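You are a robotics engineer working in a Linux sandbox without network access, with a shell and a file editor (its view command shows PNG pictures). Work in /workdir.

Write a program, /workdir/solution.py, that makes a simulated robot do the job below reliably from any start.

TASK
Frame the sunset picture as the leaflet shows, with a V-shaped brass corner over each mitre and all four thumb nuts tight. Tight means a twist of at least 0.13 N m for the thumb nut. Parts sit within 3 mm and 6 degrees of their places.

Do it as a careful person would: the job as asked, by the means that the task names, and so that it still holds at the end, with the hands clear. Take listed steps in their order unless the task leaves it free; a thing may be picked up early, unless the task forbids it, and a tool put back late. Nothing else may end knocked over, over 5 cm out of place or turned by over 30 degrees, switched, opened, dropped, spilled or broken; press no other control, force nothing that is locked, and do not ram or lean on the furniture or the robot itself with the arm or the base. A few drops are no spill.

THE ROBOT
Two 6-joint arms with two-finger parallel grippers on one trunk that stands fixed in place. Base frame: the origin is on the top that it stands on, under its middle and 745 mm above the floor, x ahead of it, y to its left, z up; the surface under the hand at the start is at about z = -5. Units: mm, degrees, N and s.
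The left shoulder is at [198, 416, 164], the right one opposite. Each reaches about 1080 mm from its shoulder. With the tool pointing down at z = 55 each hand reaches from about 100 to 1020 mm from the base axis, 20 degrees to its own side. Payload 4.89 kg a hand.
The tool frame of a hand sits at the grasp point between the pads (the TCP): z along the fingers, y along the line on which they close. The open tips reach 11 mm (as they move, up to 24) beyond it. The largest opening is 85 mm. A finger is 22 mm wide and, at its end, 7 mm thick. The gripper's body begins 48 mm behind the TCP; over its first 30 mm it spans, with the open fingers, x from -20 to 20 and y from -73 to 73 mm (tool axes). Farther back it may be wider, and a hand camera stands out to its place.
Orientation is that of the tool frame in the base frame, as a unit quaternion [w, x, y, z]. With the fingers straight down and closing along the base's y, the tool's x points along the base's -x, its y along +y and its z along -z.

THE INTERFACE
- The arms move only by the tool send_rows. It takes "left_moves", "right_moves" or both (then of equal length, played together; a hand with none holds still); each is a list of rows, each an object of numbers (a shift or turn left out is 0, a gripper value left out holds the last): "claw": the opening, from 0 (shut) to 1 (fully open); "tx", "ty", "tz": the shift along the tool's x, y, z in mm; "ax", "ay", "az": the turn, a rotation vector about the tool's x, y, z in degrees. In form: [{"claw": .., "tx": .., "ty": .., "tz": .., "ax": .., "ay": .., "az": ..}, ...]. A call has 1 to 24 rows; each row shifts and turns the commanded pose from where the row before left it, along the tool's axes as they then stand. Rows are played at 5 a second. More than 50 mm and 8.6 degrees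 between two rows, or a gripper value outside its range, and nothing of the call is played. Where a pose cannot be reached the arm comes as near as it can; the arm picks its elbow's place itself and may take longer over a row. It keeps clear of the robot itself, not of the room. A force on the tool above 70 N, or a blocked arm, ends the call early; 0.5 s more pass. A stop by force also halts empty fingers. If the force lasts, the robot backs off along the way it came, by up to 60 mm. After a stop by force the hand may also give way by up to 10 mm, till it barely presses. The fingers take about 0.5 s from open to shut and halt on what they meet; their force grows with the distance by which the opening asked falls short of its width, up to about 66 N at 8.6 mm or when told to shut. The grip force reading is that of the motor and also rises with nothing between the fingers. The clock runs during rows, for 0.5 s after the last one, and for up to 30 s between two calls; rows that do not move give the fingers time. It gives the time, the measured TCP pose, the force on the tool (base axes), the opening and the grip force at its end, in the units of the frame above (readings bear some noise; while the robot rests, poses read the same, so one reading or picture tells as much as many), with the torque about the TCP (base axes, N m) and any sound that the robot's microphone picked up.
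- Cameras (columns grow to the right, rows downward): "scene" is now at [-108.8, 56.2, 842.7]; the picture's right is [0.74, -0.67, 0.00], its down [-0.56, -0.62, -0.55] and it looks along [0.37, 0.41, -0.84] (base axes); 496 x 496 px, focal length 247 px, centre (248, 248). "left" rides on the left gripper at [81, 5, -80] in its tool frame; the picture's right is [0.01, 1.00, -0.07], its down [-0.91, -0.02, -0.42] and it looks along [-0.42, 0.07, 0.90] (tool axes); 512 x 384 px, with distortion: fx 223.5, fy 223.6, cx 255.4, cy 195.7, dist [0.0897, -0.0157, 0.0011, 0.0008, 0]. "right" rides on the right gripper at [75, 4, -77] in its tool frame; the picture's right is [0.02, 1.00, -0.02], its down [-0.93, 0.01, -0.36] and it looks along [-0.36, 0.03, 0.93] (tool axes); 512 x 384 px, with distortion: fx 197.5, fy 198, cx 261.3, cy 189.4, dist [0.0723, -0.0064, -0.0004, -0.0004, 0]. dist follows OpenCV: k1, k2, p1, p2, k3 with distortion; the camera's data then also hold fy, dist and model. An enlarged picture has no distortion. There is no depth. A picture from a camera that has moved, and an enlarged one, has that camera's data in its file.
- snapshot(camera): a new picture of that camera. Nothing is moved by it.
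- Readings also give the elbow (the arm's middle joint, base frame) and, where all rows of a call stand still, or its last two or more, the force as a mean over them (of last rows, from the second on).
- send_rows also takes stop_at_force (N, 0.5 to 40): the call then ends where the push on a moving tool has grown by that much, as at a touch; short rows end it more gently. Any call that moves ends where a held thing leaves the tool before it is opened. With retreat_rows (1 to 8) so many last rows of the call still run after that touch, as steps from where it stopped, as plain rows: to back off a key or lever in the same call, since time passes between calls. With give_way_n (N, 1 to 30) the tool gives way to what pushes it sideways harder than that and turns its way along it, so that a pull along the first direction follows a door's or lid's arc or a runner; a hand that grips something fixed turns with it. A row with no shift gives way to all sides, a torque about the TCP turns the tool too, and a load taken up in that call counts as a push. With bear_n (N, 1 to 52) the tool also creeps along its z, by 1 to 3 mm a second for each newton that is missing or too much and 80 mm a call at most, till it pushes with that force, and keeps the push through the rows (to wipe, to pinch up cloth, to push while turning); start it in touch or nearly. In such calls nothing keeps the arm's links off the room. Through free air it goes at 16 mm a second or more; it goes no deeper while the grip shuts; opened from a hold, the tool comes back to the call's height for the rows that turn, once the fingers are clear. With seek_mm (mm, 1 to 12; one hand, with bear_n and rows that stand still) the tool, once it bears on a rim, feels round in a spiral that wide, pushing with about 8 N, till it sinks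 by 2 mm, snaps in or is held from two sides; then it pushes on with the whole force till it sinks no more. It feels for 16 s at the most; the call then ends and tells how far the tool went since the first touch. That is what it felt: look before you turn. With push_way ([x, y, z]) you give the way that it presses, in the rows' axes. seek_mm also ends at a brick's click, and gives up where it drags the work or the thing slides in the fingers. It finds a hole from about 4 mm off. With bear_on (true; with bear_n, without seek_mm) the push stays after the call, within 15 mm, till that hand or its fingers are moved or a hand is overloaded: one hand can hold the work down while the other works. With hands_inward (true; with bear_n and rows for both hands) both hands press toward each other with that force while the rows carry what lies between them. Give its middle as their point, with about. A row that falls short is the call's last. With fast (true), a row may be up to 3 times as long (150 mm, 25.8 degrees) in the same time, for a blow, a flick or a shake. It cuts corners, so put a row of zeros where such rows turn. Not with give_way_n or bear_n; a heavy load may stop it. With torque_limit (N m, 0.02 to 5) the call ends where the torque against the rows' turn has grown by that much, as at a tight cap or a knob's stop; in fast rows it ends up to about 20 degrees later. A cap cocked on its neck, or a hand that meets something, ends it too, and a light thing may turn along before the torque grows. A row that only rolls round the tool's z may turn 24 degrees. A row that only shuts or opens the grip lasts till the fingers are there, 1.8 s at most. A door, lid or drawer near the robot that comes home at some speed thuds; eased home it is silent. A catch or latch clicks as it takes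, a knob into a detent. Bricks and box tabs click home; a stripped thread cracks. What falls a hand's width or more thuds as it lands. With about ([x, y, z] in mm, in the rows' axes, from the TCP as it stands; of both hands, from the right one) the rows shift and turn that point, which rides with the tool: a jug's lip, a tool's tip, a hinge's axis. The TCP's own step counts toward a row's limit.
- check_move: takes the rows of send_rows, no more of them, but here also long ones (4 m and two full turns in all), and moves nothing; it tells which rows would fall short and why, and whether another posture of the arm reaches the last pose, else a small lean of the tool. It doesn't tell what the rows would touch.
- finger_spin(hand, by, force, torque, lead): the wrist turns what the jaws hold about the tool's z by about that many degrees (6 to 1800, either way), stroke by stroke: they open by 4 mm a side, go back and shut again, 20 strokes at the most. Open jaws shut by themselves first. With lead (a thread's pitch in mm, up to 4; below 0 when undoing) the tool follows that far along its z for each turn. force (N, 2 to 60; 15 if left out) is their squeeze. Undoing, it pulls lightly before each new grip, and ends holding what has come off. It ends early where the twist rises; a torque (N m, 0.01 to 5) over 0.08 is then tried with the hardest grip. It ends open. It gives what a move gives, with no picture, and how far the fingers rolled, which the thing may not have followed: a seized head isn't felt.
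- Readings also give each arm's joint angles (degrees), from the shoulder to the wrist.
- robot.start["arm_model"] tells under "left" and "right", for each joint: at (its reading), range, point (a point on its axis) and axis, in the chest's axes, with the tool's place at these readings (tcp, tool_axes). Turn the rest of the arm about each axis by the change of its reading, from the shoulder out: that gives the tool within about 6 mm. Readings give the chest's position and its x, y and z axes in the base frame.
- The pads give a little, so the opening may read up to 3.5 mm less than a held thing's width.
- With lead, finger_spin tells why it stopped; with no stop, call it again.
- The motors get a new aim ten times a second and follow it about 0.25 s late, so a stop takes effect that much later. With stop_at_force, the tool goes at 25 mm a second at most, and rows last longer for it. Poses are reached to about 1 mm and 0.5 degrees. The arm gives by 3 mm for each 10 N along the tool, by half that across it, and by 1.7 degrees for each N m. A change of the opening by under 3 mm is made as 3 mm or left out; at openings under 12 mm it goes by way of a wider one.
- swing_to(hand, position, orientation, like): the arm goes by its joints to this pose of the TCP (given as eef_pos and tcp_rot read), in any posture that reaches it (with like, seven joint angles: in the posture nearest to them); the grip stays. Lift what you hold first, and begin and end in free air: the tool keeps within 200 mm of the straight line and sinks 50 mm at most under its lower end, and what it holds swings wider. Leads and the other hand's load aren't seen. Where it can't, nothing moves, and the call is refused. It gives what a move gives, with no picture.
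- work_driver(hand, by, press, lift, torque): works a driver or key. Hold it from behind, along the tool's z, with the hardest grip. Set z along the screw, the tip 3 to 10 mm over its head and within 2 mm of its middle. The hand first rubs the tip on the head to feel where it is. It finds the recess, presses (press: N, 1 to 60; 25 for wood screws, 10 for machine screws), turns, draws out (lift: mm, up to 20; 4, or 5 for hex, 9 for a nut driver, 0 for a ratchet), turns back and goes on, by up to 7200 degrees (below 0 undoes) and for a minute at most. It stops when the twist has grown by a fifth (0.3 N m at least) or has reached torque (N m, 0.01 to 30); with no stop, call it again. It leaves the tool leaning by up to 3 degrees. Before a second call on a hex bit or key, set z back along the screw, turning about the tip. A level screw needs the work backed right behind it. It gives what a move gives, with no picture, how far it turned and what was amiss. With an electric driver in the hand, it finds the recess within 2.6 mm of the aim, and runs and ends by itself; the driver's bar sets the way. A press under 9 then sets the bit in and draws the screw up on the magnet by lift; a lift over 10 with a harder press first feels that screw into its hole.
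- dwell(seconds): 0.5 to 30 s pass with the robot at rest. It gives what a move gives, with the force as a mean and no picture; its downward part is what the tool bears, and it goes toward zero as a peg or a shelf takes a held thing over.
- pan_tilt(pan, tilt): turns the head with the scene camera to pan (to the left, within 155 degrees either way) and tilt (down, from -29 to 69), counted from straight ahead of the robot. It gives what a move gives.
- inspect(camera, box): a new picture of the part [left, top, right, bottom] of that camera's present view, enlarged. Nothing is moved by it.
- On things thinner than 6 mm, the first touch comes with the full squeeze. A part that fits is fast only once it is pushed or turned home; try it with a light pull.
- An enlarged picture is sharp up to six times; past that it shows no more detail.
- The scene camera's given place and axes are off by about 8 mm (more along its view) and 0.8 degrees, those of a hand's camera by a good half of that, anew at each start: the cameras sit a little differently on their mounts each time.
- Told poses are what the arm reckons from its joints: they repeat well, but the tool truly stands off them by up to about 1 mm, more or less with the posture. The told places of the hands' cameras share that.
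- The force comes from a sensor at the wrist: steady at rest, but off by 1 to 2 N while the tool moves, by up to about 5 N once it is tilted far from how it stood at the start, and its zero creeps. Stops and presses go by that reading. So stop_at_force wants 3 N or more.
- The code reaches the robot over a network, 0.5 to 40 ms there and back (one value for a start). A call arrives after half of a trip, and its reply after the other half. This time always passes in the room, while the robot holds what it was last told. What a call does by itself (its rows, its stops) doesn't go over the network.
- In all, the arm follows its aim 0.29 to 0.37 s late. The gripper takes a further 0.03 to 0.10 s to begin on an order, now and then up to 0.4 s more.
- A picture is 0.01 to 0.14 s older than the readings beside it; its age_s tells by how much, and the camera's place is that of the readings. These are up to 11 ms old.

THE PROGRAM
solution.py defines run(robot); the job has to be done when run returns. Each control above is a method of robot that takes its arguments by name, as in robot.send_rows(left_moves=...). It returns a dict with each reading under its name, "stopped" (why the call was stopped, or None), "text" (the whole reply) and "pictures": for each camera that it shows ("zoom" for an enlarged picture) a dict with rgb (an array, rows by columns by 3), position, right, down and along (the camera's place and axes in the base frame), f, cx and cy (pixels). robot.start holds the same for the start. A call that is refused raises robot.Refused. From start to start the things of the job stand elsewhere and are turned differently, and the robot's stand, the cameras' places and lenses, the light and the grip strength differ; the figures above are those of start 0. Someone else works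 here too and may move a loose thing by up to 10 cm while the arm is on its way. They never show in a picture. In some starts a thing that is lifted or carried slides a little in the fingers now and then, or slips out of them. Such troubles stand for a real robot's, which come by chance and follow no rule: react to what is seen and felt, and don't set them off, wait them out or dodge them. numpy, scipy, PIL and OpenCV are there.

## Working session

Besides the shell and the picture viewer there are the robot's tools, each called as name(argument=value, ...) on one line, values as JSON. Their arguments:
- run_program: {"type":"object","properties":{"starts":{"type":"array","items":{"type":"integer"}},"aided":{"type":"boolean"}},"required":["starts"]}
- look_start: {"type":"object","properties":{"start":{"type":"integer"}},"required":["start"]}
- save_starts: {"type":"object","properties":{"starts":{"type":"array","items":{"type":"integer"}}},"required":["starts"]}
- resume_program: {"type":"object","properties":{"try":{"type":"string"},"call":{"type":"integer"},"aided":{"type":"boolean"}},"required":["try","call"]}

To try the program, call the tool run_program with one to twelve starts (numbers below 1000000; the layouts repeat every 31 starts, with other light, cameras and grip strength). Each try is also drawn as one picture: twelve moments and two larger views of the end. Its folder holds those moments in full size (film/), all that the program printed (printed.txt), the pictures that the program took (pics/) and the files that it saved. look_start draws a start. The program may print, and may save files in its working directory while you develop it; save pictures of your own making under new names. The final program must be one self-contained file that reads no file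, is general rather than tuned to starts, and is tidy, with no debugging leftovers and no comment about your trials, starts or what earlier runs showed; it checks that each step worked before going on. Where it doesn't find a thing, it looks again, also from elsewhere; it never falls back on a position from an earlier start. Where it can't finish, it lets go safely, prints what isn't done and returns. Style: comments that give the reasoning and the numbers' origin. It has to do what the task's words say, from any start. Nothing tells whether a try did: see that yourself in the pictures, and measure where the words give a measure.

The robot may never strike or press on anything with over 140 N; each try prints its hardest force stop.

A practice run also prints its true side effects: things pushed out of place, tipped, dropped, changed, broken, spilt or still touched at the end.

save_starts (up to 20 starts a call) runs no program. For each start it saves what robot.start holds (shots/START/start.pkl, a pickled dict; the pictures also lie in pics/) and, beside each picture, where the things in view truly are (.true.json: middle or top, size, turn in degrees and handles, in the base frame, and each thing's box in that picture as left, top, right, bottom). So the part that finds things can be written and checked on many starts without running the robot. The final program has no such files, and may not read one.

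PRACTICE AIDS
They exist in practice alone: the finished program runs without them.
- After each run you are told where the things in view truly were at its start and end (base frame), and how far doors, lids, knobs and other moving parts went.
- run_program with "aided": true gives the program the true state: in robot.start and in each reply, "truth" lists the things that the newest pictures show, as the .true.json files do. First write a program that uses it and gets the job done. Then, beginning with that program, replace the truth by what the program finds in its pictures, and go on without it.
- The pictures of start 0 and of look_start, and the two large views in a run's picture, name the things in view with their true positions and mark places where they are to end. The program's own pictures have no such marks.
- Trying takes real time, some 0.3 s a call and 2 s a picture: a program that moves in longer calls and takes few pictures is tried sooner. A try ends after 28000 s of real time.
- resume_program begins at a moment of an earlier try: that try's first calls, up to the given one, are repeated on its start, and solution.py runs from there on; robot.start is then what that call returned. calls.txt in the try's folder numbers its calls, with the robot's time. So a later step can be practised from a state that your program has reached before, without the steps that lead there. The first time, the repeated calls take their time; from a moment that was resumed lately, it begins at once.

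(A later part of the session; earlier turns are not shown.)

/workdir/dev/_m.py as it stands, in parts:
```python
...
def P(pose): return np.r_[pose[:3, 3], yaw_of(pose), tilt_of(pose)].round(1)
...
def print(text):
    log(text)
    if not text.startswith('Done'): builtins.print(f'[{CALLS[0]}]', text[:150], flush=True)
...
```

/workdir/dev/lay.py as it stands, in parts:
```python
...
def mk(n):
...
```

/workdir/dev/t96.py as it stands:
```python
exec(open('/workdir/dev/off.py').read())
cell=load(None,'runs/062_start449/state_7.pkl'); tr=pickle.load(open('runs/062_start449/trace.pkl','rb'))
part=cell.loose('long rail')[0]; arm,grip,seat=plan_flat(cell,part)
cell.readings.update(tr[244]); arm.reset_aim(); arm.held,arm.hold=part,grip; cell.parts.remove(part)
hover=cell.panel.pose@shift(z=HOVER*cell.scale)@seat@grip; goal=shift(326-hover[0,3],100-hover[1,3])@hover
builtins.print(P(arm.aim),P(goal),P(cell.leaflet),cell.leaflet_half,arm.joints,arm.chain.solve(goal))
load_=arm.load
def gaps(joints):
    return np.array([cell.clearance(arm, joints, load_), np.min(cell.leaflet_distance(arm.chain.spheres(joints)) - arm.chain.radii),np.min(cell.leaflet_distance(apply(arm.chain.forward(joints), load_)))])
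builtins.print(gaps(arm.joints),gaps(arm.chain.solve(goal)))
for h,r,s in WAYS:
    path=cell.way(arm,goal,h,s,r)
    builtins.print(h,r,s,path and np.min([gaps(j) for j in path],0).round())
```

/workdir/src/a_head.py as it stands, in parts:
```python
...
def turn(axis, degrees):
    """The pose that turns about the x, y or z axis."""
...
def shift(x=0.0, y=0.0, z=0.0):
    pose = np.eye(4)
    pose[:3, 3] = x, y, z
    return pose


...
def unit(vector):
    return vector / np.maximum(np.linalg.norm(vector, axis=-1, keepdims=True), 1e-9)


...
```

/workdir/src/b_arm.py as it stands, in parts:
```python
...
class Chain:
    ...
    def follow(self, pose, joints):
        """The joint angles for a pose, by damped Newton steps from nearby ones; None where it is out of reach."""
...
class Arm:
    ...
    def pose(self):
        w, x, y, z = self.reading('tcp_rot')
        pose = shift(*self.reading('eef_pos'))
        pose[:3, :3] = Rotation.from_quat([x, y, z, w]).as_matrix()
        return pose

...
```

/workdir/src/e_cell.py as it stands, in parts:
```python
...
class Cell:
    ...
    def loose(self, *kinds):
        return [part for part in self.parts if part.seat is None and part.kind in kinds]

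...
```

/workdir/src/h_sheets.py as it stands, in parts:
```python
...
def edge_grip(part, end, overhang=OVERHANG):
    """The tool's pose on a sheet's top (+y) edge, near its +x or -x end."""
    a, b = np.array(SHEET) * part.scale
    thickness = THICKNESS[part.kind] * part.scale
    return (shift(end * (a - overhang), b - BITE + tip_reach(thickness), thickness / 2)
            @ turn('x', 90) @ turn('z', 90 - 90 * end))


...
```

```bash
cd /workdir && cat src/k_fallen.py; cat src/z_main.py
```

```text
# ---------------------------------------------------------------------------------------------------------------------
# Parts that have fallen, or lie where they cannot be taken, are brought to a clear place and turned right side up.

LEANING, ON_SIDE, OVERTURNED, ON_BACK = 49, 90, 180, 270  # rolls about x; a rail leans on its lip or lies on its back
LEANING_WIDTH = 33.7  # of the rail's 26 x 22 mm section at that roll
NUT_LEANS = (50, -30)  # of the tool, before and after it turns a nut; any farther, the camera would touch the mat


def upright_tool(frame, height, opening):
    """The tool pointing down a frame's z axis, with its tips at this height."""
    return frame @ shift(z=height + tip_reach(opening)) @ DOWN


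def nut_tool(height, lean):
    """The tool's pose for turning a nut of this height. The pads take it with their lower corner, to clear the mat."""
    return upright_tool(lying(0, 0, height / 2, -90) @ turn('y', lean) @ shift(x=-4), -3, 2 * NUT_RADIUS)


def clear_spot(cell, arm, part, grip):
    """A bare place on the mat for a part, with room for the leaning hand that may have to turn it over there."""
    half = part.boxes[..., :2].max((0, 1)) - part.boxes[..., :2].mean((0, 1)) + (20, 35)
    needed, tools = ground_grid(np.eye(4), *(np.arange(-h, h, 5) for h in half)).reshape(-1, 3), [grip]
    if part.kind in RAIL_HALF:
        needed = np.r_[needed, ground_grid(np.eye(4), np.arange(-30, 31, 5), np.arange(-160, -40, 5)).reshape(-1, 3)]
        tools += [upright_tool(shift(z=20) @ turn('x', 60), 0, 0)]
    elif part.kind == 'nut':
        tools += [nut_tool(NUT_HEIGHT, lean) for lean in NUT_LEANS]
    pictures = cell.view(arm, part.centre, 420) + cell.view(arm, apply(cell.leaflet, [*KIT[:2], 0]), 420)
    mat = bare_mat(cell, pictures, None, 5)
    mat.values[part.distance(mat.points, axes=2) < 8] = 0.8
    for other in {cell.panel, *cell.parts} - {part}:
        mat.values[other.distance(mat.points, axes=2) < 8] = -3
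    mat.values -= np.float32(np.linalg.norm(mat.points - cell.panel.centre, axis=2) / 2e4)  # best near the frame
    spots = [spot for yaw in range(0, 360, 15) for spot in mat.slide(needed, NOTHING, [yaw], 0.7)[:12]]
    for _, spot in best_first(spots):
        if (cell.ease(arm, [spot @ tool for tool in tools]) > 12
                and min(hand_room(cell, part, spot @ tool, 30, cell.table) for tool in tools) > 5):
            log('spot', P(spot), _)
            return spot
    raise Trouble(f'there is no clear place for the {part.kind}')


def rough_grips(cell, part):
    """(mark, arm, grip, opening) for a part whose pose is only roughly known: wide, and down to what it lies on. A
    leaning rail is 8 mm wider than a standing one, and may be seen 7 mm off."""
    places, spare, grips = [np.eye(4)], (18, 10), []
    if part.kind in RAIL_HALF:
        places, spare = [shift(x * RAIL_HALF[part.kind], 0, -14 * part.scale) for x in (0, -0.4, 0.4)], (28, 16)
    for arm, lean, place in itertools.product(cell.arms, (0, 15, 30), places):
        for grip, _ in grips_of(part, lean):
            tool = part.pose @ place @ grip
            ease = cell.ease(arm, [tool, shift(z=60) @ tool])
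            cost = max(12 - ease, 0) + lean / 3 + abs((place @ grip)[0, 3]) / 10 + 2 * (arm is not cell.working)
            for more in spare if ease > 0 else ():
                room = hand_room(cell, part, tool, grip_width(part) + more, part.pose[2, 3])
                grips.append((min(room, 4) + (more - spare[0] - cost) / 10, arm, place @ grip, grip_width(part) + more))
    return best_first(grips)


def drag(cell, part, way):
    """Draws a part along, pressing on its top: the pads grip better than the mat does. False if it is out of reach."""
    top = apply(part.pose, np.r_[part.boxes[0].mean(0)[:2], part.boxes[0, 1, 2]])
    start = lying(*top + way / 8, np.degrees(np.arctan2(way[1], way[0])))
    arm, tools = fingertips(cell, [start, shift(*way) @ start], (90, 270))
    if tools:
        log('shove', way)
        cell.travel(arm, shift(z=40) @ tools[0], opening=0)
        arm.lower(shift(z=-25) @ tools[0], force=3)
        arm.play([shift(*share * way - [0, 0, 1]) @ arm.aim for share in np.linspace(0, 1, 9)], stop_at_force=20)
        arm.rise(45)
        part.pose = shift(*way) @ part.pose
    return bool(tools)


def clear_of_base(cell, part):
    """Draws a part away from a base that overhangs its edge, where no hand gets down. True if it did."""
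    spoke = nearest_spoke(cell, apply(part.pose, part.outline.points))
    return np.linalg.norm(spoke) < BULGE + 15 and drag(cell, part, np.r_[30 * unit(spoke), 0])


def shove(cell, part):
    """Draws a part away from what keeps the fingers off it."""
    def room(way):
        points = apply(shift(*way) @ part.pose, part.hull()[part.hull()[:, 2] > 0])
        distances = [other.distance(points) for other in (cell.panel, *cell.parts) if other is not part]
        return np.min(distances, 0).clip(None, 25).mean()

    ways = [apply(turn('z', angle + 10 * cell.attempt), [30, 0, 0]) for angle in range(0, 360, 30)]
    if not any(drag(cell, part, way) for way in sorted(ways, key=lambda way: -room(way / 3) - room(way))):
        raise cell.forget(part, 'is out of reach')


def straddle(cell, arm, tool, opening, width, deeper):
    """Lowers the fingers on either side of a part, so much deeper than this pose unless they touch what it lies on.
    They then back off by what they will advance in shutting."""
    cell.travel(arm, shift(z=50) @ tool, opening)
    if arm.lower(shift(z=-deeper) @ tool, force=3, step=4):
        arm.line(shift(z=0.7 + tip_reach(width) - tip_reach(opening)) @ arm.aim)


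def set_down(cell, arm, part, pose):
    """Lowers the held part through this pose till it touches, and draws the opened fingers off it."""
    cell.travel(arm, shift(z=25) @ pose @ arm.hold)
    arm.lower(shift(z=-80) @ arm.aim, force=3)
    arm.held, part.pose = None, lying(*pose[:2, 3], cell.table, yaw_of(pose))
    cell.parts.insert(0, part)
    arm.grip(max(arm.opening + 4, 13))
    arm.grip(arm.opening + 4)
    arm.line(arm.aim @ shift(z=-30), 5)
    arm.rise(40)


def fetch(cell, part):
    """Brings a part to a clear place on the mat, or first draws it clear of what is in the fingers' way."""
    if cell.attempt % 2 == 0 and clear_of_base(cell, part):
        return None
    grips = rough_grips(cell, part)
    log('fetch', part.kind, grips and grips[0][0])
    least = (-3, -0.5)[cell.attempt % 2]  # a tight grip is tried every other time
    if not grips or grips[0][0] < least or part.kind in BAR:
        return shove(cell, part)
    _, arm, grip, opening = grips[0]
    spot = clear_spot(cell, arm, part, grip)
    straddle(cell, arm, part.pose @ grip, opening, grip_width(part), 22)  # its height is known to about 17 mm
    arm.grip(0)
    log('straddle', part.kind, arm.opening / part.scale, apply(arm.pose, [0, 0, tip_reach(arm.opening)])[2] - cell.table)
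    if not 11.5 * part.scale < arm.opening < 1.4 * grip_width(part):  # a rail's foot will do, but not a bar of a rest
        if apply(arm.pose, [0, 0, tip_reach(arm.opening)])[2] < cell.table + 10:
            raise cell.forget(part, 'was not between the fingers')
        let_go(cell, arm)  # they have landed on something beside it
        return shove(cell, part)
    lowest = lying(*part.pose[:2, 3], cell.table, yaw_of(part.pose))  # it is carried as if it had reached to the table
    take_up(cell, arm, part, arm.opening, lowest)
    cell.spot = spot
    set_down(cell, arm, part, spot)


def solids_of(part):
    """Convex bodies (their corner points) that make up a nut, or a rail's foot and top."""
    if part.kind == 'nut':
        rings = ((0, NUT_RADIUS - 0.4), DOME[::-1], (NUT_HEIGHT - 0.3, 3))
        return [part.scale * np.concatenate([circle(0, 0, z, radius, count=20).points for z, radius in rings])]
    return [part.scale * np.array([(end * (RAIL_HALF[part.kind] - RAIL_OUT + y), y, z)
                                   for end in (-1, 1) for y in (inner, RAIL_OUT) for z in (low, RAIL_HEIGHT)])
            for inner, low in ((RAIL_OUT - RAIL_FOOT, 0), (-RAIL_IN, RAIL_HEIGHT - RAIL_LIP))]


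def resting(part, roll):
    """The pose of a part that is rolled about its x axis, from the point of the table under its middle."""
    _, y, z = apply(turn('x', roll), np.concatenate(solids_of(part))).T
    return shift(0, -(y.min() + y.max()) / 2, -z.min()) @ turn('x', roll)


def how_it_lies(cell, arm, part):
    """(roll, place) at which a part best covers its shape in pictures: from two sides for a rail, from above for a nut.

    The ends of a nut on its side look alike, so it is taken to lie as a turn on the clear place leaves it. If it was
    the other way round, it gets right side up in three turns instead of one."""
    pictures, nut, solids = [], part.kind == 'nut', solids_of(part)
    along = yaw_of(cell.spot if nut else part.pose)
    sides = [[(yaw, 40), (yaw + 180, -10), (yaw, 28), (yaw + 180, 2)] for yaw in (along + 90, along - 90)]
    for directions in [None] if nut else sides:
        seen = cell.view(arm, part.centre, 220, directions) or cell.view(arm, part.centre, 220)
        pictures += [cell.enlarge(arm, picture, part.bodies(), 20) for picture in seen]
    tones = [tones_of(cell, picture) for picture in pictures]
    images = [picture.clear * (brassiness(tone) - 0.5 if nut else 0.5 - likeness(tone, MAT))
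              for tone, picture in zip(tones, pictures)]

    def cover(pose):
        masks = [np.zeros(image.shape, np.uint8) for image in images]
        for (picture, mask), solid in itertools.product(zip(pictures, masks), solids):
            cv2.fillConvexPoly(mask, cv2.convexHull(np.int32(8 * picture.project(apply(pose, solid))[0])), 1, shift=3)
        return sum(image[mask > 0].sum() for image, mask in zip(images, masks))

    fits = []
    for roll, yaw in ([(0, 0), (OVERTURNED, 0), (ON_SIDE, -45), (ON_SIDE, 45)] if nut
                      else itertools.product((0, LEANING, OVERTURNED, ON_BACK), (0, 180))):
        place, rest = lying(*part.centre[:2], cell.table, along + yaw), resting(part, roll)
        for step in np.kron([[3], [1], [0.3]], np.diag([1, 1, 0, 0, 0, 4 if nut else 0.5])[[1, 0, 5]]):
            poses = [place @ motion(k * step) for k in range(-3, 4)]
            mark, place = best_first((cover(pose @ rest), pose) for pose in poses)[0]
        fits.append((mark, roll, place))
    log('lies', [(roll, round(yaw_of(place)), round(float(mark))) for mark, roll, place in best_first(fits)[:3]])
    _, roll, place = best_first(fits)[0]
    if nut and roll != ON_SIDE:
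        part.pose = place = lying(*place[:3, 3], along)
        roll = OVERTURNED * any(shows_bore(picture, part) for picture in pictures)
    return roll, place


def turning_moves(cell, part, roll):
    """The width by which a part at this roll is taken, and the ways to turn it on: (tool from its place, new pose)."""
    s = part.scale
    if part.kind == 'nut':  # nearly a quarter turn; it tips the rest of the way
        tool = nut_tool((2 * NUT_RADIUS if roll == ON_SIDE else NUT_HEIGHT) * s, NUT_LEANS[0])
        return 2 * NUT_RADIUS * s, [(tool, cell.spot @ resting(part, roll + NUT_LEANS[1] - NUT_LEANS[0]))]
    if roll == LEANING:
        # Held by its two outermost edges and turned upright, it has a finger 9 mm under its foot. So it is stood on the
        # pane, its middle 11 mm from a free edge and the finger outside the panel. It stands from -2 to 7 degrees.
        seats = [turns[0] for kind in RAIL_HALF for turns in cell.free_seats(kind)]
        return LEANING_WIDTH * s, [
            (upright_tool(lying(end * 52 * s, 0, 0, flip), 1, LEANING_WIDTH * s),
             cell.panel.pose @ seat @ lying(0, -14 * s, (RAIL_HEIGHT - RAIL_LIP) * s, 90 * end) @ turn('x', 2))
            for seat in seats for end in (-1, 1) for flip in (0, 180)]
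    # Held by the flange that stands up, it is set on its edge, 7 degrees past its balance, and falls on from there.
    aside, width, new_roll = (7, RAIL_LIP, 329) if roll == ON_BACK else (-7, RAIL_FOOT, 236)
    return width * s, [(upright_tool(lying(0, aside * s, 0, flip), 16 * s, width), cell.spot @ resting(part, new_roll))
                       for flip in (0, 180)]


def set_right(cell, part):
    """True if a part lies right side up on the clear place. If not, it is brought one step nearer to that."""
    if cell.spot is None or np.linalg.norm((part.pose - cell.spot)[:2, 3]) > 50:
        fetch(cell, part)
        return False
    if part.kind == 'corner':  # its two faces are alike
        return True
    roll, place = how_it_lies(cell, cell.working, part)
    part.pose = place @ resting(part, 0)
    if not roll:
        return True
    if roll == LEANING:
        find_panel_again(cell, cell.working)
    (width, moves), options = turning_moves(cell, part, roll), []
    for arm, (tool, pose) in itertools.product(cell.arms, moves):
        grip = inverse(resting(part, roll)) @ tool
        ease = min(min(cell.ease(arm, [end, shift(z=50) @ end], apply(inverse(grip), part.hull())),
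                       4 * hand_room(cell, part, end, width + 8, cell.table)) for end in (place @ tool, pose @ grip))
        options.append((min(ease, 12), arm, tool, grip, pose))
    ease, arm, tool, grip, pose = best_first(options)[0]
    log('turn', roll, arm.name, ease)
    if ease > 0:
        cell.change_to(arm)
        straddle(cell, arm, place @ tool, width + 12, width, 4 * (roll == LEANING))
        take_up(cell, arm, part, width, place @ resting(part, roll))
        set_down(cell, arm, part, pose)
    else:
        fetch(cell, part)
    return False

# ---------------------------------------------------------------------------------------------------------------------
# The job

ATTEMPTS = 9
STEPS = [('finding the kit', get_ready), ('measuring the right camera', call_in_right),
         ('the picture', lay_sheet, 'picture'), ('finding the pane', look_at_pane),
         ('the spacer', put_card, 'spacer'), ('the window mount', put_card, 'mount'), ('the pane', lay_sheet, 'pane'),
         *[('a long rail', put_flat, 'long rail')] * 2, *[('a short rail', put_flat, 'short rail')] * 2,
         ('bringing the studs within reach', slide_frame),
         *[('a brass corner', put_flat, 'corner')] * 4, *[('a thumb nut', screw_on)] * 4]


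def carry_out(cell, name, step, *arguments):
    """Tries a step until it works; after each failure the hand is emptied and lifted. True if it worked."""
    for cell.attempt in range(ATTEMPTS):
        try:
            step(cell, *arguments)
            print(f'Done: {name}.')
            return True
        except Exception as trouble:  # besides Trouble, a fit may break down on pictures that show nothing of use
            print(f'Trouble with {name}: {trouble}.')
        for _ in range(2):  # the part may slip while it is being put back
            try:
                let_go(cell, cell.working)
                break
            except Exception as trouble:
                print(f'Trouble letting go: {trouble}.')
    return False


def run(robot):
    cell = Cell(robot)
    for index, step in enumerate(STEPS):
        if not carry_out(cell, *step):
            print('Not done: ' + ', '.join(name for name, *_ in STEPS[index:]) + '.')
            break
    carry_out(cell, 'taking the hands clear', lambda cell: cell.park(cell.working))
```

```bash
cd /workdir && grep -h "peaks" runs/0[3-6]*/log.txt | wc -l; grep "peaks \[\]" runs/0[3-6]*/log.txt | cut -c1-150; cat dev/sim.py | head -80
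```

```text
405
runs/044_start338/log.txt:[228 412s] peaks [] [] 1.64 4.45
runs/045_start332/log.txt:[170 400s] peaks [] [] 2.49 7.45
runs/049_start391/log.txt:[309 520s] peaks [] [] 3.23 6.72
runs/050_start372/log.txt:[72 133s] peaks [] [] 2.78 4.42
runs/050_start401/log.txt:[252 448s] peaks [] [] 2.34 5.52
runs/062_start456/log.txt:[109 212s] peaks [] [] 1.23 4.44
runs/062_start456/log.txt:[124 237s] peaks [] [] 1.28 2.9
# kinematic dry run of the whole job with perfect perception: python3 dev/sim.py layouts...
exec(open('/workdir/dev/lay.py').read()); exec(open('/workdir/src/z_main.py').read())
ATTEMPTS = 2
class Fake:
    class Refused(Exception): pass
    def __init__(self, n):
        self.world = W = mk(n); self.start = dict(W.robot.start); self.n = n; self.width = 0; self.rows = 0; self.worst = {}; self.step = ''; self.strokes = 0; self.touch = False
        self.size = ([t['size'] for t in W.things if 'leaflet' in t['name']] or [[430, 196, 270]])[0]; W.leaflet_half = self.size[0] / 2
        self.q, self.aim = {}, {}
        for a in (W.left, W.right): self.aim[a.name] = a.pose; self.q[a.name] = a.chain.follow(a.pose, a.joints)
        self.open = dict(left=85, right=85)
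    def note(self, key, v):
        if v < self.worst.get(key, (999,))[0]: self.worst[key] = (round(v), self.step + (f".{self.rows}" if self.step == "0" else ""))
    def send_rows(self, left_moves=None, right_moves=None, **kw):
        h = 'left' if left_moves else 'right'; W = self.world; a = getattr(W, h); b = W.other(a); c = a.chain; stopped = None
        theirs = b.chain.spheres(self.q[b.name])
        for row in left_moves or right_moves:
            self.rows += 1; self.aim[h] = self.aim[h] @ motion([row.get(k, 0) for k in ('tx', 'ty', 'tz', 'ax', 'ay', 'az')])
            if 'claw' in row: self.open[h] = max(85 * row['claw'], self.width)
            q = c.follow(self.aim[h], self.q[h])
            if q is None or (q < c.range[:, 0]).any() or (q > c.range[:, 1]).any() or q[2] > 158.8 or q[1] < -58: self.aim[h] = c.forward(self.q[h]); stopped = f'limit {q}'; break
            self.q[h] = q; S = c.spheres(q)
            self.note('leaflet', np.min(W.leaflet_distance(S) - c.radii))
            for p in W.loose('picture', 'pane'): self.note('sheet', np.min((p.distance(S) - c.radii)[c.swings & (c.link < 5)]))
            self.note('arm', np.min(np.linalg.norm(S[:, None] - theirs, axis=2) - c.radii[:, None] - b.chain.radii))
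        if 'torque_limit' in kw or 'stop_at_force' in kw and self.touch: stopped = 'asked'
        T = self.aim[h]; x, y, z, w = Rotation.from_matrix(T[:3, :3]).as_quat(); j = np.zeros(7); j[c.used] = self.q[h]
        return {'stopped': stopped, 'text': '', 'time': self.rows / 5, h + '_eef_pos': T[:3, 3], h + '_tcp_rot': [w, x, y, z], h + '_joint angles': j, h + '_opening': self.open[h], h + '_grip_force': 50}
    def snapshot(self, camera): return {'pictures': {camera: None}}
class Picture:
    def __init__(self, *a, **k): self.hidden = []; self.told = self.pose = np.eye(4); self.place = np.array([0, 5000 * (-1) ** FLIP, 0]); self.call = 0
Cell.overview = Cell.look = lambda self, arm: Picture(); Cell.enlarge = lambda *a: Picture(); Cell.arm_bodies = lambda *a: []
_view = Cell.view
def view(self, arm, point, *a):
    r = _view(self, arm, point, *a)
    if not r: R.blind.append(R.step + arm.name[0])
    return r
Cell.view = view
def leaflet_place(cell, pictures): return R.world.leaflet.copy()
def measure_leaflet(cell, pictures, margin): cell.leaflet, cell.leaflet_half = R.world.leaflet @ shift(3 - margin), R.world.leaflet_half + 7 + margin
def candidates(cell, pictures, kind, near=None, *a):
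    if not pictures: return []
    if kind == 'panel': return [(1, (cell.panel or R.world.panel).pose)]
    if kind == 'rack': return [(1, R.rack)]
    return [(1, p.pose) for p in R.world.loose(kind)]
def picture_candidates(cell, pictures, near=None): return [(1, p.pose) for p in R.world.loose('picture')] if pictures else []
def fit_edges(pictures, at, start, *a, **k): n = np.array(start, float); n[10] = R.world.scale; return n, 1
def fit_pose(pictures, outline, pose, *a, **k): return pose, float(len(pictures) > 0)
def climb(p, o, pose, *a): return 1, pose
def feel(*a, f=feel): return 0 * f(*a)
def stand_on_panel(*a, f=stand_on_panel):
    R.touch = True; r = f(*a); R.touch = False; a[1].line(r @ a[1].hold); return r
def find_bare_panel(cell, pictures): return Part("panel", R.world.panel.pose, R.world.scale)
def tell_from_shadow(*a): pass
def tones_of(*a): return np.zeros((2, 2, 3))
def sample(p, im, points): return np.ones((*points.shape[:2], 3) if points.shape[1] > 20 else points.shape[:2]), np.ones(points.shape[:2], bool)
def likeness(t, r): return t
_lap = look_at_picture
def look_at_picture(cell, arm):
    p = _lap(cell, arm); cell.parts = [q for q in cell.parts if q.kind != 'pane'] + [Part('pane', R.world.loose('pane')[0].pose, cell.scale)]; return p
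def foot_corner(*a): return None
def centre_on_stud(*a): pass
def twist(*a): return True
class Map:
    def __init__(self, pictures, images, frame, half, step):
        self.points = ground_grid(frame, *(np.arange(-h, h, step) for h in half)); d = [p.distance(self.points, axes=2) for p in R.world.parts]
        d += [box_distance(self.points[..., :2] - a.chain.base[:2], -100, 100) for a in (R.world.left, R.world.right)]
        d += [box_distance(apply(inverse(lying(*t['centre'], t['yaw'])), self.points)[..., :2], -np.array(t['size'][:2]) / 2, np.array(t['size'][:2]) / 2) for t in R.world.things if any(w in t['name'] for w in ('rest', 'rack', 'leaflet'))]
        self.values = np.min(d, 0) > 0
_take_up, _tighten, _note = take_up, tighten, note_seated
def take_up(cell, arm, part, width, pose):
    R.width = width; R.world.parts.remove(min(R.world.loose(part.kind), key=lambda p: np.linalg.norm(p.centre - part.centre))); _take_up(cell, arm, part, width, pose); R.width = 0
def tighten(cell, nut): R.width = grip_width(nut); _tighten(cell, nut); R.width = 0
def print(text):
    if 'Trouble' in text: R.troubles.append(R.step + text[text.index(':'):])
def dry(n, flip=0, last=99):
    global R, FLIP, cell
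    FLIP = flip % 2; R = Fake(n); R.troubles, R.blind = [], []; t = time.time(); LOG.clear()
    a, b = R.world.loose('picture', 'pane'); R.rack = lying(*(a.centre + b.centre)[:2] / 2, R.world.table, yaw_of(a.pose))
    if flip // 2: a.kind, b.kind = b.kind, a.kind
```

```bash
cd /workdir && python3 dev/t96.py; sed -n 80,120p dev/sim.py; cat dev/lay.py; cat runs/062_start446/log.txt | cut -c1-170 | head -40
```

```text
[ 552.1 -281.    68.9 -172.8    0.2] [326.  100.   92.4 170.3   0. ] [561.5   2.   -9.7  -5.9   0. ] 208.7778836235422 [ 45.9  58.1  43.3 101.6  90.   53.1] [ 31.46  -0.59 131.06 130.47  90.    21.75]
[42.19 42.19 40.89] [ 66.59 262.44 145.66]
68.0 (0, 2000) True [ -3.  42. -13.]
68.0 (0, 2000) False [-16.  42. -26.]
68.0 (340, 2000) True [ -3.  42. -13.]
68.0 (340, 2000) False [-16.  42. -26.]
130 (0, 2000) True [17. 42.  7.]
130 (0, 2000) False [10. 42. -0.]
130 (340, 2000) True [17. 42.  7.]
130 (340, 2000) False [10. 42. -0.]
200 (0, 2000) True None
200 (0, 2000) False None
200 (340, 2000) True None
200 (340, 2000) False None
300 (0, 2000) True None
300 (0, 2000) False None
300 (340, 2000) True None
300 (340, 2000) False None
100 (340, 600) False [ 5. 42. -5.]
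100 (340, 480) False [ 6. 42. -4.]
100 (300, 300) False [ 8. 42. -2.]
200 (340, 600) False None
200 (340, 480) False None
200 (300, 300) False None
300 (340, 600) False None
300 (340, 480) False None
300 (300, 300) False None
400 (340, 600) False None
400 (340, 480) False None
400 (300, 300) False None
    if flip // 2: a.kind, b.kind = b.kind, a.kind
    have = {k: len(R.world.loose(k)) for k in ORDER}; cell = Cell(R); missing = ''
    for i, step in enumerate(STEPS[:last]):
        R.step = str(i); k = step[2] if len(step) > 2 else 'nut' if 'nut' in step[0] else None
        if k and not R.world.loose(k): missing += k[0]; continue
        if not carry_out(cell, *step): R.troubles.append('FAILED'); break
    R.step = 'end'; carry_out(cell, 'x', lambda cell: cell.park(cell.working))
    plans = [l.split() for l in LOG if ' plan ' in l][1::2]
    builtins.print(n, f'{time.time() - t:.0f}s', R.rows // 5, *[f'{k}={v[0]}@{v[1]}' for k, v in R.worst.items()], ''.join(w[w.index('lean') - 1][0] + w[w.index('lean') + 1].strip('0')[:1] for w in plans),
                   [l.split('plans ')[1][2:].split(',')[0] for l in LOG if 'plans ' in l], 'slide' * any('slid' in l for l in LOG), missing and 'missing ' + missing, R.blind or '', list(dict.fromkeys(R.troubles)) or '', flush=True)
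if sys.argv[0].endswith('sim.py'):
    for n in sys.argv[1:]:
        try: dry(int(n) % 31, int(n) // 31)
        except Exception: builtins.print(n, traceback.format_exc()[-160:].replace("\n", " "))
exec(open('/workdir/dev/off.py').read())
def things_of(n):
    things=[]; src=[]
    for m in (n,n+31):
        for f in glob.glob(f'/workdir/shots/{m}/pics/*.true.json'):
            tr=json.load(open(f)); src.append(tr if isinstance(tr,list) else tr.get('things',tr))
    for f in glob.glob(f'/workdir/runs/026_start{n+62}/data.pkl')+glob.glob(f'/workdir/runs/024_start{n}/data.pkl'): src.append(pickle.load(open(f,'rb'))['things'])
    if os.path.exists(f'/workdir/dev/things_{n}.pkl'): src.append(pickle.load(open(f'/workdir/dev/things_{n}.pkl','rb')))
    for tr in src:
        for t in tr:
            if not any(u['name']==t['name'] and np.linalg.norm(np.subtract(u['centre'],t['centre'])[:2])<25 for u in things): things.append(t)
    return things
def mk(n):
    class R: start=pickle.load(open(f'/workdir/shots/{n}/start.pkl','rb'))
    cell=Cell(R); cell.things=things_of(n)
    from_truth(cell,cell.things); cell.table=cell.panel.pose[2,3]-13*cell.scale; cell.carry=CARRY
    if cell.leaflet is None:
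        f=f'/workdir/dev/leaf_{n}.npy'
        if not os.path.exists(f): np.save(f,leaflet_places(cell,[Picture(R.start['pictures']['scene'],hidden=cell.arm_bodies())])[0][1])
        cell.leaflet=np.load(f)
    cell.leaflet_half=220
    for a in (cell.left,cell.right):
        a.parking=a.chain.solve(lying(*a.chain.base[:2],PARKED[1],cell.heading(a,a.pose[:3,3]))@shift(x=PARKED[0])@DOWN)
    cell.choose_parking()
    return cell
[0 0s] STEP 0 finding the kit
[9 9s] leaflet 0.5 [763.6 433.7  -5.  -40.    0. ]
[27 25s] leaflet 0.48 [766.9 429.8  -5.  -38.    0. ]
[27 25s] leaflet [765.9 429.9  -5.  -38.4   0. ] 208.41 0.95
[27 25s] panels [(0.47, 1.05, 551, 639), (0.46, 1.01, 550, 641), (0.16, 1.09, 548, 641), (0.16, 1.09, 552, 639), (0.14, 0.89, 551, 619), (0.12, 0.89, 571, 638), (0.11, 1.
[54 68s] calibration left 9 [ 5.67  1.24 -4.84 -0.09 -0.08  0.25  8.63  1.06 -1.81  0.27  1.03 -0.  ] 0.95
[56 76s] touch -0.38 0
[57 78s] refit [ 5.69  1.26 -4.47 -0.07 -0.1   0.3   8.63  1.07 -2.19  0.23  1.03 -0.  ] 0.95
[57 78s] leaflet 0.52 [764.6 434.1  -7.  -38.    0. ]
[57 78s] leaflet [763.3 429.4  -7.  -38.3   0. ] 208.66 0.9
[57 78s]    seen picture [877.7 920.6  76.7 -40.5  90. ] 0.71
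[57 78s]    seen mount [770.  768.4   4.4  49.4   4.5] 0.75
[57 78s]    seen spacer [629.  898.    4.4  59.    0.1] 0.36
[57 78s]    seen spacer [759.8 776.7   2.4 -38.2  10.8] 0.06
[57 78s]    seen long rail [428.6 393.2  -7.  141.    0. ] 0.37
[57 78s]    seen long rail [511.2 471.6  -7.  131.8   0. ] 0.33
[57 78s]    seen short rail [408.9 342.5  -7.  142.4   0. ] 0.37
[57 78s]    seen short rail [476.4 427.9  -7.  137.    0. ] 0.34
[57 78s]    seen corner [365.1 316.1   5.4  51.1   0. ] 0.43
[57 78s]    seen corner [ 427.9  220.9    5.4 -119.     0. ] 0.41
[57 78s]    seen corner [470.2 220.1   5.4  48.3   0. ] 0.4
[57 78s]    seen corner [529.6 162.4   5.4  38.9   0. ] 0.39
[57 78s]    seen corner [231.  162.1   5.4  53.5   0. ] 0.11
[57 78s]    seen nut [602.3 451.   -7.  -21.8   0. ] 0.67
[57 78s]    seen nut [606.7 322.   -7.  -21.8   0. ] 0.64
[57 78s]    seen nut [614.1 244.   -7.   -1.8   0. ] 0.62
[57 78s]    seen nut [741.5 518.   -7.  -14.8   0. ] 0.56
[57 78s]    seen nut [210.2 131.5  -7.    6.6   0. ] 0.08
[57 78s] Done: finding the kit.
[57 78s] STEP 1 measuring the right camera
[57 78s] Done: measuring the right camera.
[57 78s] STEP 2 the picture
[60 107s] picture [876.9 920.   76.7 -39.4  90. ] 0.67
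[60 107s] printed 15.08 wood -0.1
[60 107s] plans [] 0
[60 107s] Trouble with the picture: the picture cannot be brought to the panel.
[69 128s] picture [876.6 919.9  76.7 -39.6  90. ] 0.7
[69 128s] printed 16.91 wood -0.69
[69 128s] plans [] 0
[69 128s] Trouble with the picture: the picture cannot be brought to the panel.
```

```bash
cd /workdir && grep -n "^RACK\|^SLOT\|^SHEET\|^THICKNESS" src/*.py; cat > dev/t97.py <<'EOF'
exec(open('/workdir/dev/lay.py').read())
W=mk(12); arm=W.left; c=arm.chain
def solve(pose):
    sp=unit((pose[:3,3]-c.base)[:2]); q=c.solve(shift(*-150*sp)@pose)
    if q is None: return None
    for k in np.linspace(-150,0,11): 
        q=c.follow(shift(*k*sp)@pose,q)
        if q is None: return None
    return q
def short(pose,elbow):
    sp=unit((pose[:3,3]-c.base)[:2]); q=c.solve(shift(*-200*sp)@pose)
    if q is None: return 999
    for k in np.arange(-200,41,4): 
        q=c.follow(shift(*k*sp)@pose,q)
        if q is None or q[2]<elbow: return -k
    return -40
for part in W.loose('picture','pane'):
    builtins.print(part.kind,P(part.pose))
    for end in (1,-1):
      for lean in (-45,-25,0,25,35,45,60):
        row=[]
        for slant in (0,5,10,15,20,25):
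            row.append(min(short(shift(z=20)@part.pose@edge_grip(part,end)@shift(z=15)@turn('x',sg*slant)@shift(z=-15)@turn('y',-lean),25) for sg in (1,-1)))
        builtins.print(end,lean,row)
EOF
python3 dev/t97.py | sed 's/np.int64//g'
```

```text
src/d_parts.py:7:SHEET = (100.0, 75.0)  # half length and half width of picture, spacer, mount and pane; the pins leave 0.5 mm round them
src/d_parts.py:8:THICKNESS = {'picture': 3.0, 'spacer': 5.0, 'mount': 3.0, 'pane': 3.0}
src/d_parts.py:10:RACK = (50.0, 39.5, 26.0)  # half length, half width and height of the rack in which picture and pane stand
src/d_parts.py:11:SLOT_GAP, SLOT_FLOOR = 45.0, 6.0  # between its two slots, and the height of their bottom
src/e_cell.py:8:RACK_ZONE = ((-340, 400, 0), (-90, 620, 175))  # from the leaflet's foot: avoided until the upright sheets are found
picture [878.  919.2  77.  -38.   90. ]
1 -45 [(32), (16), (0), (-16), (-32), -40]
1 -25 [(64), (40), (20), (0), (-20), (-36)]
1 0 [(108), (84), (60), (40), (16), (-4)]
1 25 [(152), (128), (108), (88), (68), (48)]
1 35 [(168), (148), (128), (108), (92), (72)]
1 45 [(184), (168), (152), (132), (116), (100)]
1 60 [999, 999, (188), (176), (160), (148)]
-1 -45 [(136), (116), (100), (80), (64), (48)]
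-1 -25 [(108), (88), (64), (44), (24), (4)]
-1 0 [(76), (52), (28), (4), (-16), (-40)]
-1 25 [(40), (20), (-4), (-24), -40, -40]
-1 35 [(28), (8), (-12), (-32), -40, -40]
-1 45 [(16), (0), (-20), (-36), -40, -40]
-1 60 [(4), (-12), (-24), (-36), -40, -40]
pane [894.  966.2  77.  -38.   90. ]
1 -45 [(76), (56), (40), (24), (12), (-4)]
1 -25 [(104), (80), (60), (40), (20), (4)]
1 0 [(144), (120), (96), (76), (52), (32)]
1 25 [(184), (164), (140), (120), (100), (80)]
1 35 [999, (180), (160), (140), (124), (104)]
1 45 [999, 999, (180), (164), (144), (128)]
1 60 [999, 999, 999, 999, (188), (176)]
-1 -45 [(172), (152), (132), (116), (96), (80)]
-1 -25 [(144), (124), (100), (80), (60), (40)]
-1 0 [(116), (92), (68), (44), (20), (0)]
-1 25 [(84), (60), (40), (20), (0), (-20)]
-1 35 [(72), (52), (32), (12), (-8), (-24)]
-1 45 [(64), (44), (28), (8), (-8), (-20)]
-1 60 [(52), (36), (24), (8), (0), (-12)]
```

```bash
cd /workdir && cat dev/tail.py; cat dev/devlib.py | head -70; grep "STEP 2" runs/062_start4{46,77}/log.txt
```

```text
def print(text):
    log(text)
    if not text.startswith('Done'): builtins.print(f'[{CALLS[0]}]', text[:150], flush=True)
def run(robot):
    global LOGFILE
    LOGFILE = True; index = -1
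    try:
        if RESUME: cell = load(robot, f'/workdir/runs/{RESUME[0]}/state_{RESUME[1]}.pkl')
        else: cell = Cell(robot); START[0] = dict(robot.start, pictures={k: dict(v, rgb=None) for k, v in robot.start['pictures'].items()})
        if RESUME and len(RESUME) > 2:
            kind, x, y, CALLS[0] = RESUME[2:]; cell.astray.add(kind); part = cell.loose(kind)[0]; part.pose = lying(x, y, cell.table, yaw_of(part.pose))
            for a in cell.left, cell.right: a.reset_aim()
            cell.working = max((cell.left, cell.right), key=lambda a: np.abs(a.joints - a.parking).max())
        if os.path.exists('/workdir/dev/hook.py') and RESUME: exec(open('/workdir/dev/hook.py').read(), dict(globals(), cell=cell))
        for index, step in list(enumerate(STEPS))[RESUME[1] if RESUME else 0:LAST]:
            save(cell, index); log('STEP', index, step[0])
            if not carry_out(cell, *step): print(f'NOT DONE from step {index}'); break
        else: save(cell, index + 1); log('STEP', index + 1)
        if cell.panel: cell.attempt = 0; cell.view(cell.working, cell.panel.pose[:3, 3], 230); log('final panel', P(cell.panel.pose), cell.scale)
        carry_out(cell, 'taking the hands clear', lambda cell: cell.park(cell.working))
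    except Exception: builtins.print(traceback.format_exc()[-700:])
    builtins.print(f'end step {index} sim {NOW[0]:.0f} real {time.time() - T0:.0f} cpu {time.process_time():.0f}')
    dump()

import pickle, os, time, traceback, builtins
np.set_printoptions(suppress=True, precision=2, linewidth=200)
TRACE = []; CALLS = [0]; TRUTH = {}; DEBUG = []; START = [None]; NOW = [0]; LOG = []; T0 = time.time()
def log(*a):
    LOG.append(' '.join([f'[{CALLS[0]} {NOW[0]:.0f}s]'] + [str(round(float(x), 2) if isinstance(x, (float, np.floating)) else x) for x in a]))
    if LOGFILE: open('log.txt', 'a').write(LOG[-1] + '\n')
LOGFILE = False
_call = Cell.call
def call(self, name, **kw):
    CALLS[0] += 1
    r = _call(self, name, **kw); NOW[0] = r.get('time', NOW[0])
    if r.get('truth'): TRUTH['now'] = r['truth']
    TRACE.append(dict(call=CALLS[0], name=name, args=kw, **{k: v for k, v in r.items() if k != 'pictures'}))
    for line in r.get('text', '').split('\n'):
        if any(w in line.lower() for w in ('sound', 'heard', 'left the', 'slid', 'short', 'thud', 'crack', 'click')): log('   TEXT', line[:200])
    return r
Cell.call = call
def P(pose): return np.r_[pose[:3, 3], yaw_of(pose), tilt_of(pose)].round(1)
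def save(cell, name):
    part = lambda p: {k: v for k, v in p.__dict__.items() if not k.startswith('nominal')}
    state = dict(cell={k: v for k, v in cell.__dict__.items() if k not in ('parts', 'left', 'right', 'panel', 'robot', 'working', 'readings')}, parts=[part(p) for p in cell.parts], panel=part(cell.panel) if cell.panel else None,
                 readings={k: v for k, v in cell.readings.items() if k not in ('pictures', 'truth')}, working=cell.working.name,
                 arms={a.name: {k: v for k, v in a.__dict__.items() if k not in ('cell', 'chain')} for a in (cell.left, cell.right)}, calls=CALLS[0], start=START[0])
    pickle.dump(state, open(f'state_{name}.pkl', 'wb'))
def load(robot, path):
    state = pickle.load(open(path, 'rb'))
    class Fake: start = state['start']
    cell = Cell(Fake); cell.robot = robot; START[0] = state['start']
    cell.__dict__.update(state['cell']); cell.readings.update(state['readings']); cell.readings.update(robot and robot.start or {}); cell.working = getattr(cell, state['working'])
    def part(d):
        p = Part(d['kind'], d['pose'], d['scale']); p.__dict__.update(d); return p
    cell.parts = [part(d) for d in state['parts']]; cell.panel = part(state['panel']) if state['panel'] else None
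    for a in (cell.left, cell.right): a.__dict__.update(state['arms'][a.name])
    CALLS[0] = state['calls']
    return cell
NAMES = {'frame back panel': 'panel', 'sunset picture': 'picture', 'black spacer': 'spacer', 'cream window mount': 'mount', 'clear pane': 'pane',
         'long frame rail': 'long rail', 'short frame rail': 'short rail', 'brass corner': 'corner', 'thumb nut': 'nut'}
def truth_pose(t, s):
    k = NAMES[t['name']]; T = lying(*t['centre'], t['yaw'])
    if k == 'panel': return T @ shift(z=(13 - 24.25) * s)
    if k in ('picture', 'pane') and t['tilt'] > 45: return T @ turn('x', 90) @ shift(z=-1.5 * s)
    if k in THICKNESS: return T @ shift(z=-THICKNESS[k] / 2 * s)
    if k in RAIL_HALF: return T @ turn('z', 180) @ shift(0, -3 * s, -11 * s)
    if k == 'corner': return T @ turn('z', 180) @ shift(17.5 * s, 17.5 * s, -2 * s)
    return T @ shift(z=-6.75 * s)
def from_truth(cell, things):
    s = [t for t in things if t['name'] == 'frame back panel'][0]['size'][0] / 238
    cell.scale = s
    for t in things:
        if t['name'] in NAMES:
            p = Part(NAMES[t['name']], truth_pose(t, s), s)
            if p.kind == 'panel': cell.panel = p
            else: cell.parts.append(p)
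        if t['name'] == 'framing leaflet': cell.leaflet = lying(*t['centre'][:2], t['foot_top_z'][0], t['yaw'] + 90) @ shift(-t['size'][1] / 2)
FITS = []; PICS = []
def pack(p): return dict({k: v for k, v in p.__dict__.items() if k not in ('clear', 'grain')}, rgb=cv2.imencode('.jpg', p.rgb.astype(np.uint8), [cv2.IMWRITE_JPEG_QUALITY, 97, cv2.IMWRITE_JPEG_SAMPLING_FACTOR, cv2.IMWRITE_JPEG_SAMPLING_FACTOR_444])[1])
def unpack(d):
    p = Picture.__new__(Picture); p.__dict__.update(d); p.rgb = cv2.imdecode(d['rgb'], 1).astype(np.float32); return p
_fit_pose = fit_pose
def fit_pose(pictures, outline, pose, spread, reaches=(4, 2, 1), frame=None, hidden=(), tolerance=0.7):
    r = _fit_pose(pictures, outline, pose, spread, reaches, frame, hidden, tolerance)
    if LOGFILE: FITS.append(dict(call=CALLS[0], pictures=[pack(p) for p in pictures], outline=outline.columns(), pose=pose, spread=spread, reaches=reaches, frame=frame, hidden=hidden, tolerance=tolerance, result=r))
    return r
_init = Picture.__init__
def init(self, *a, **k):
    _init(self, *a, **k); self.call = CALLS[0]; self.truth = TRUTH.get('now')
    if LOGFILE:
        PICS.append(self)
        if len(PICS) > 12: PICS[-13] = pack(PICS[-13])
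runs/062_start446/log.txt:[57 78s] STEP 2 the picture
runs/062_start477/log.txt:[57 80s] STEP 2 the picture
```

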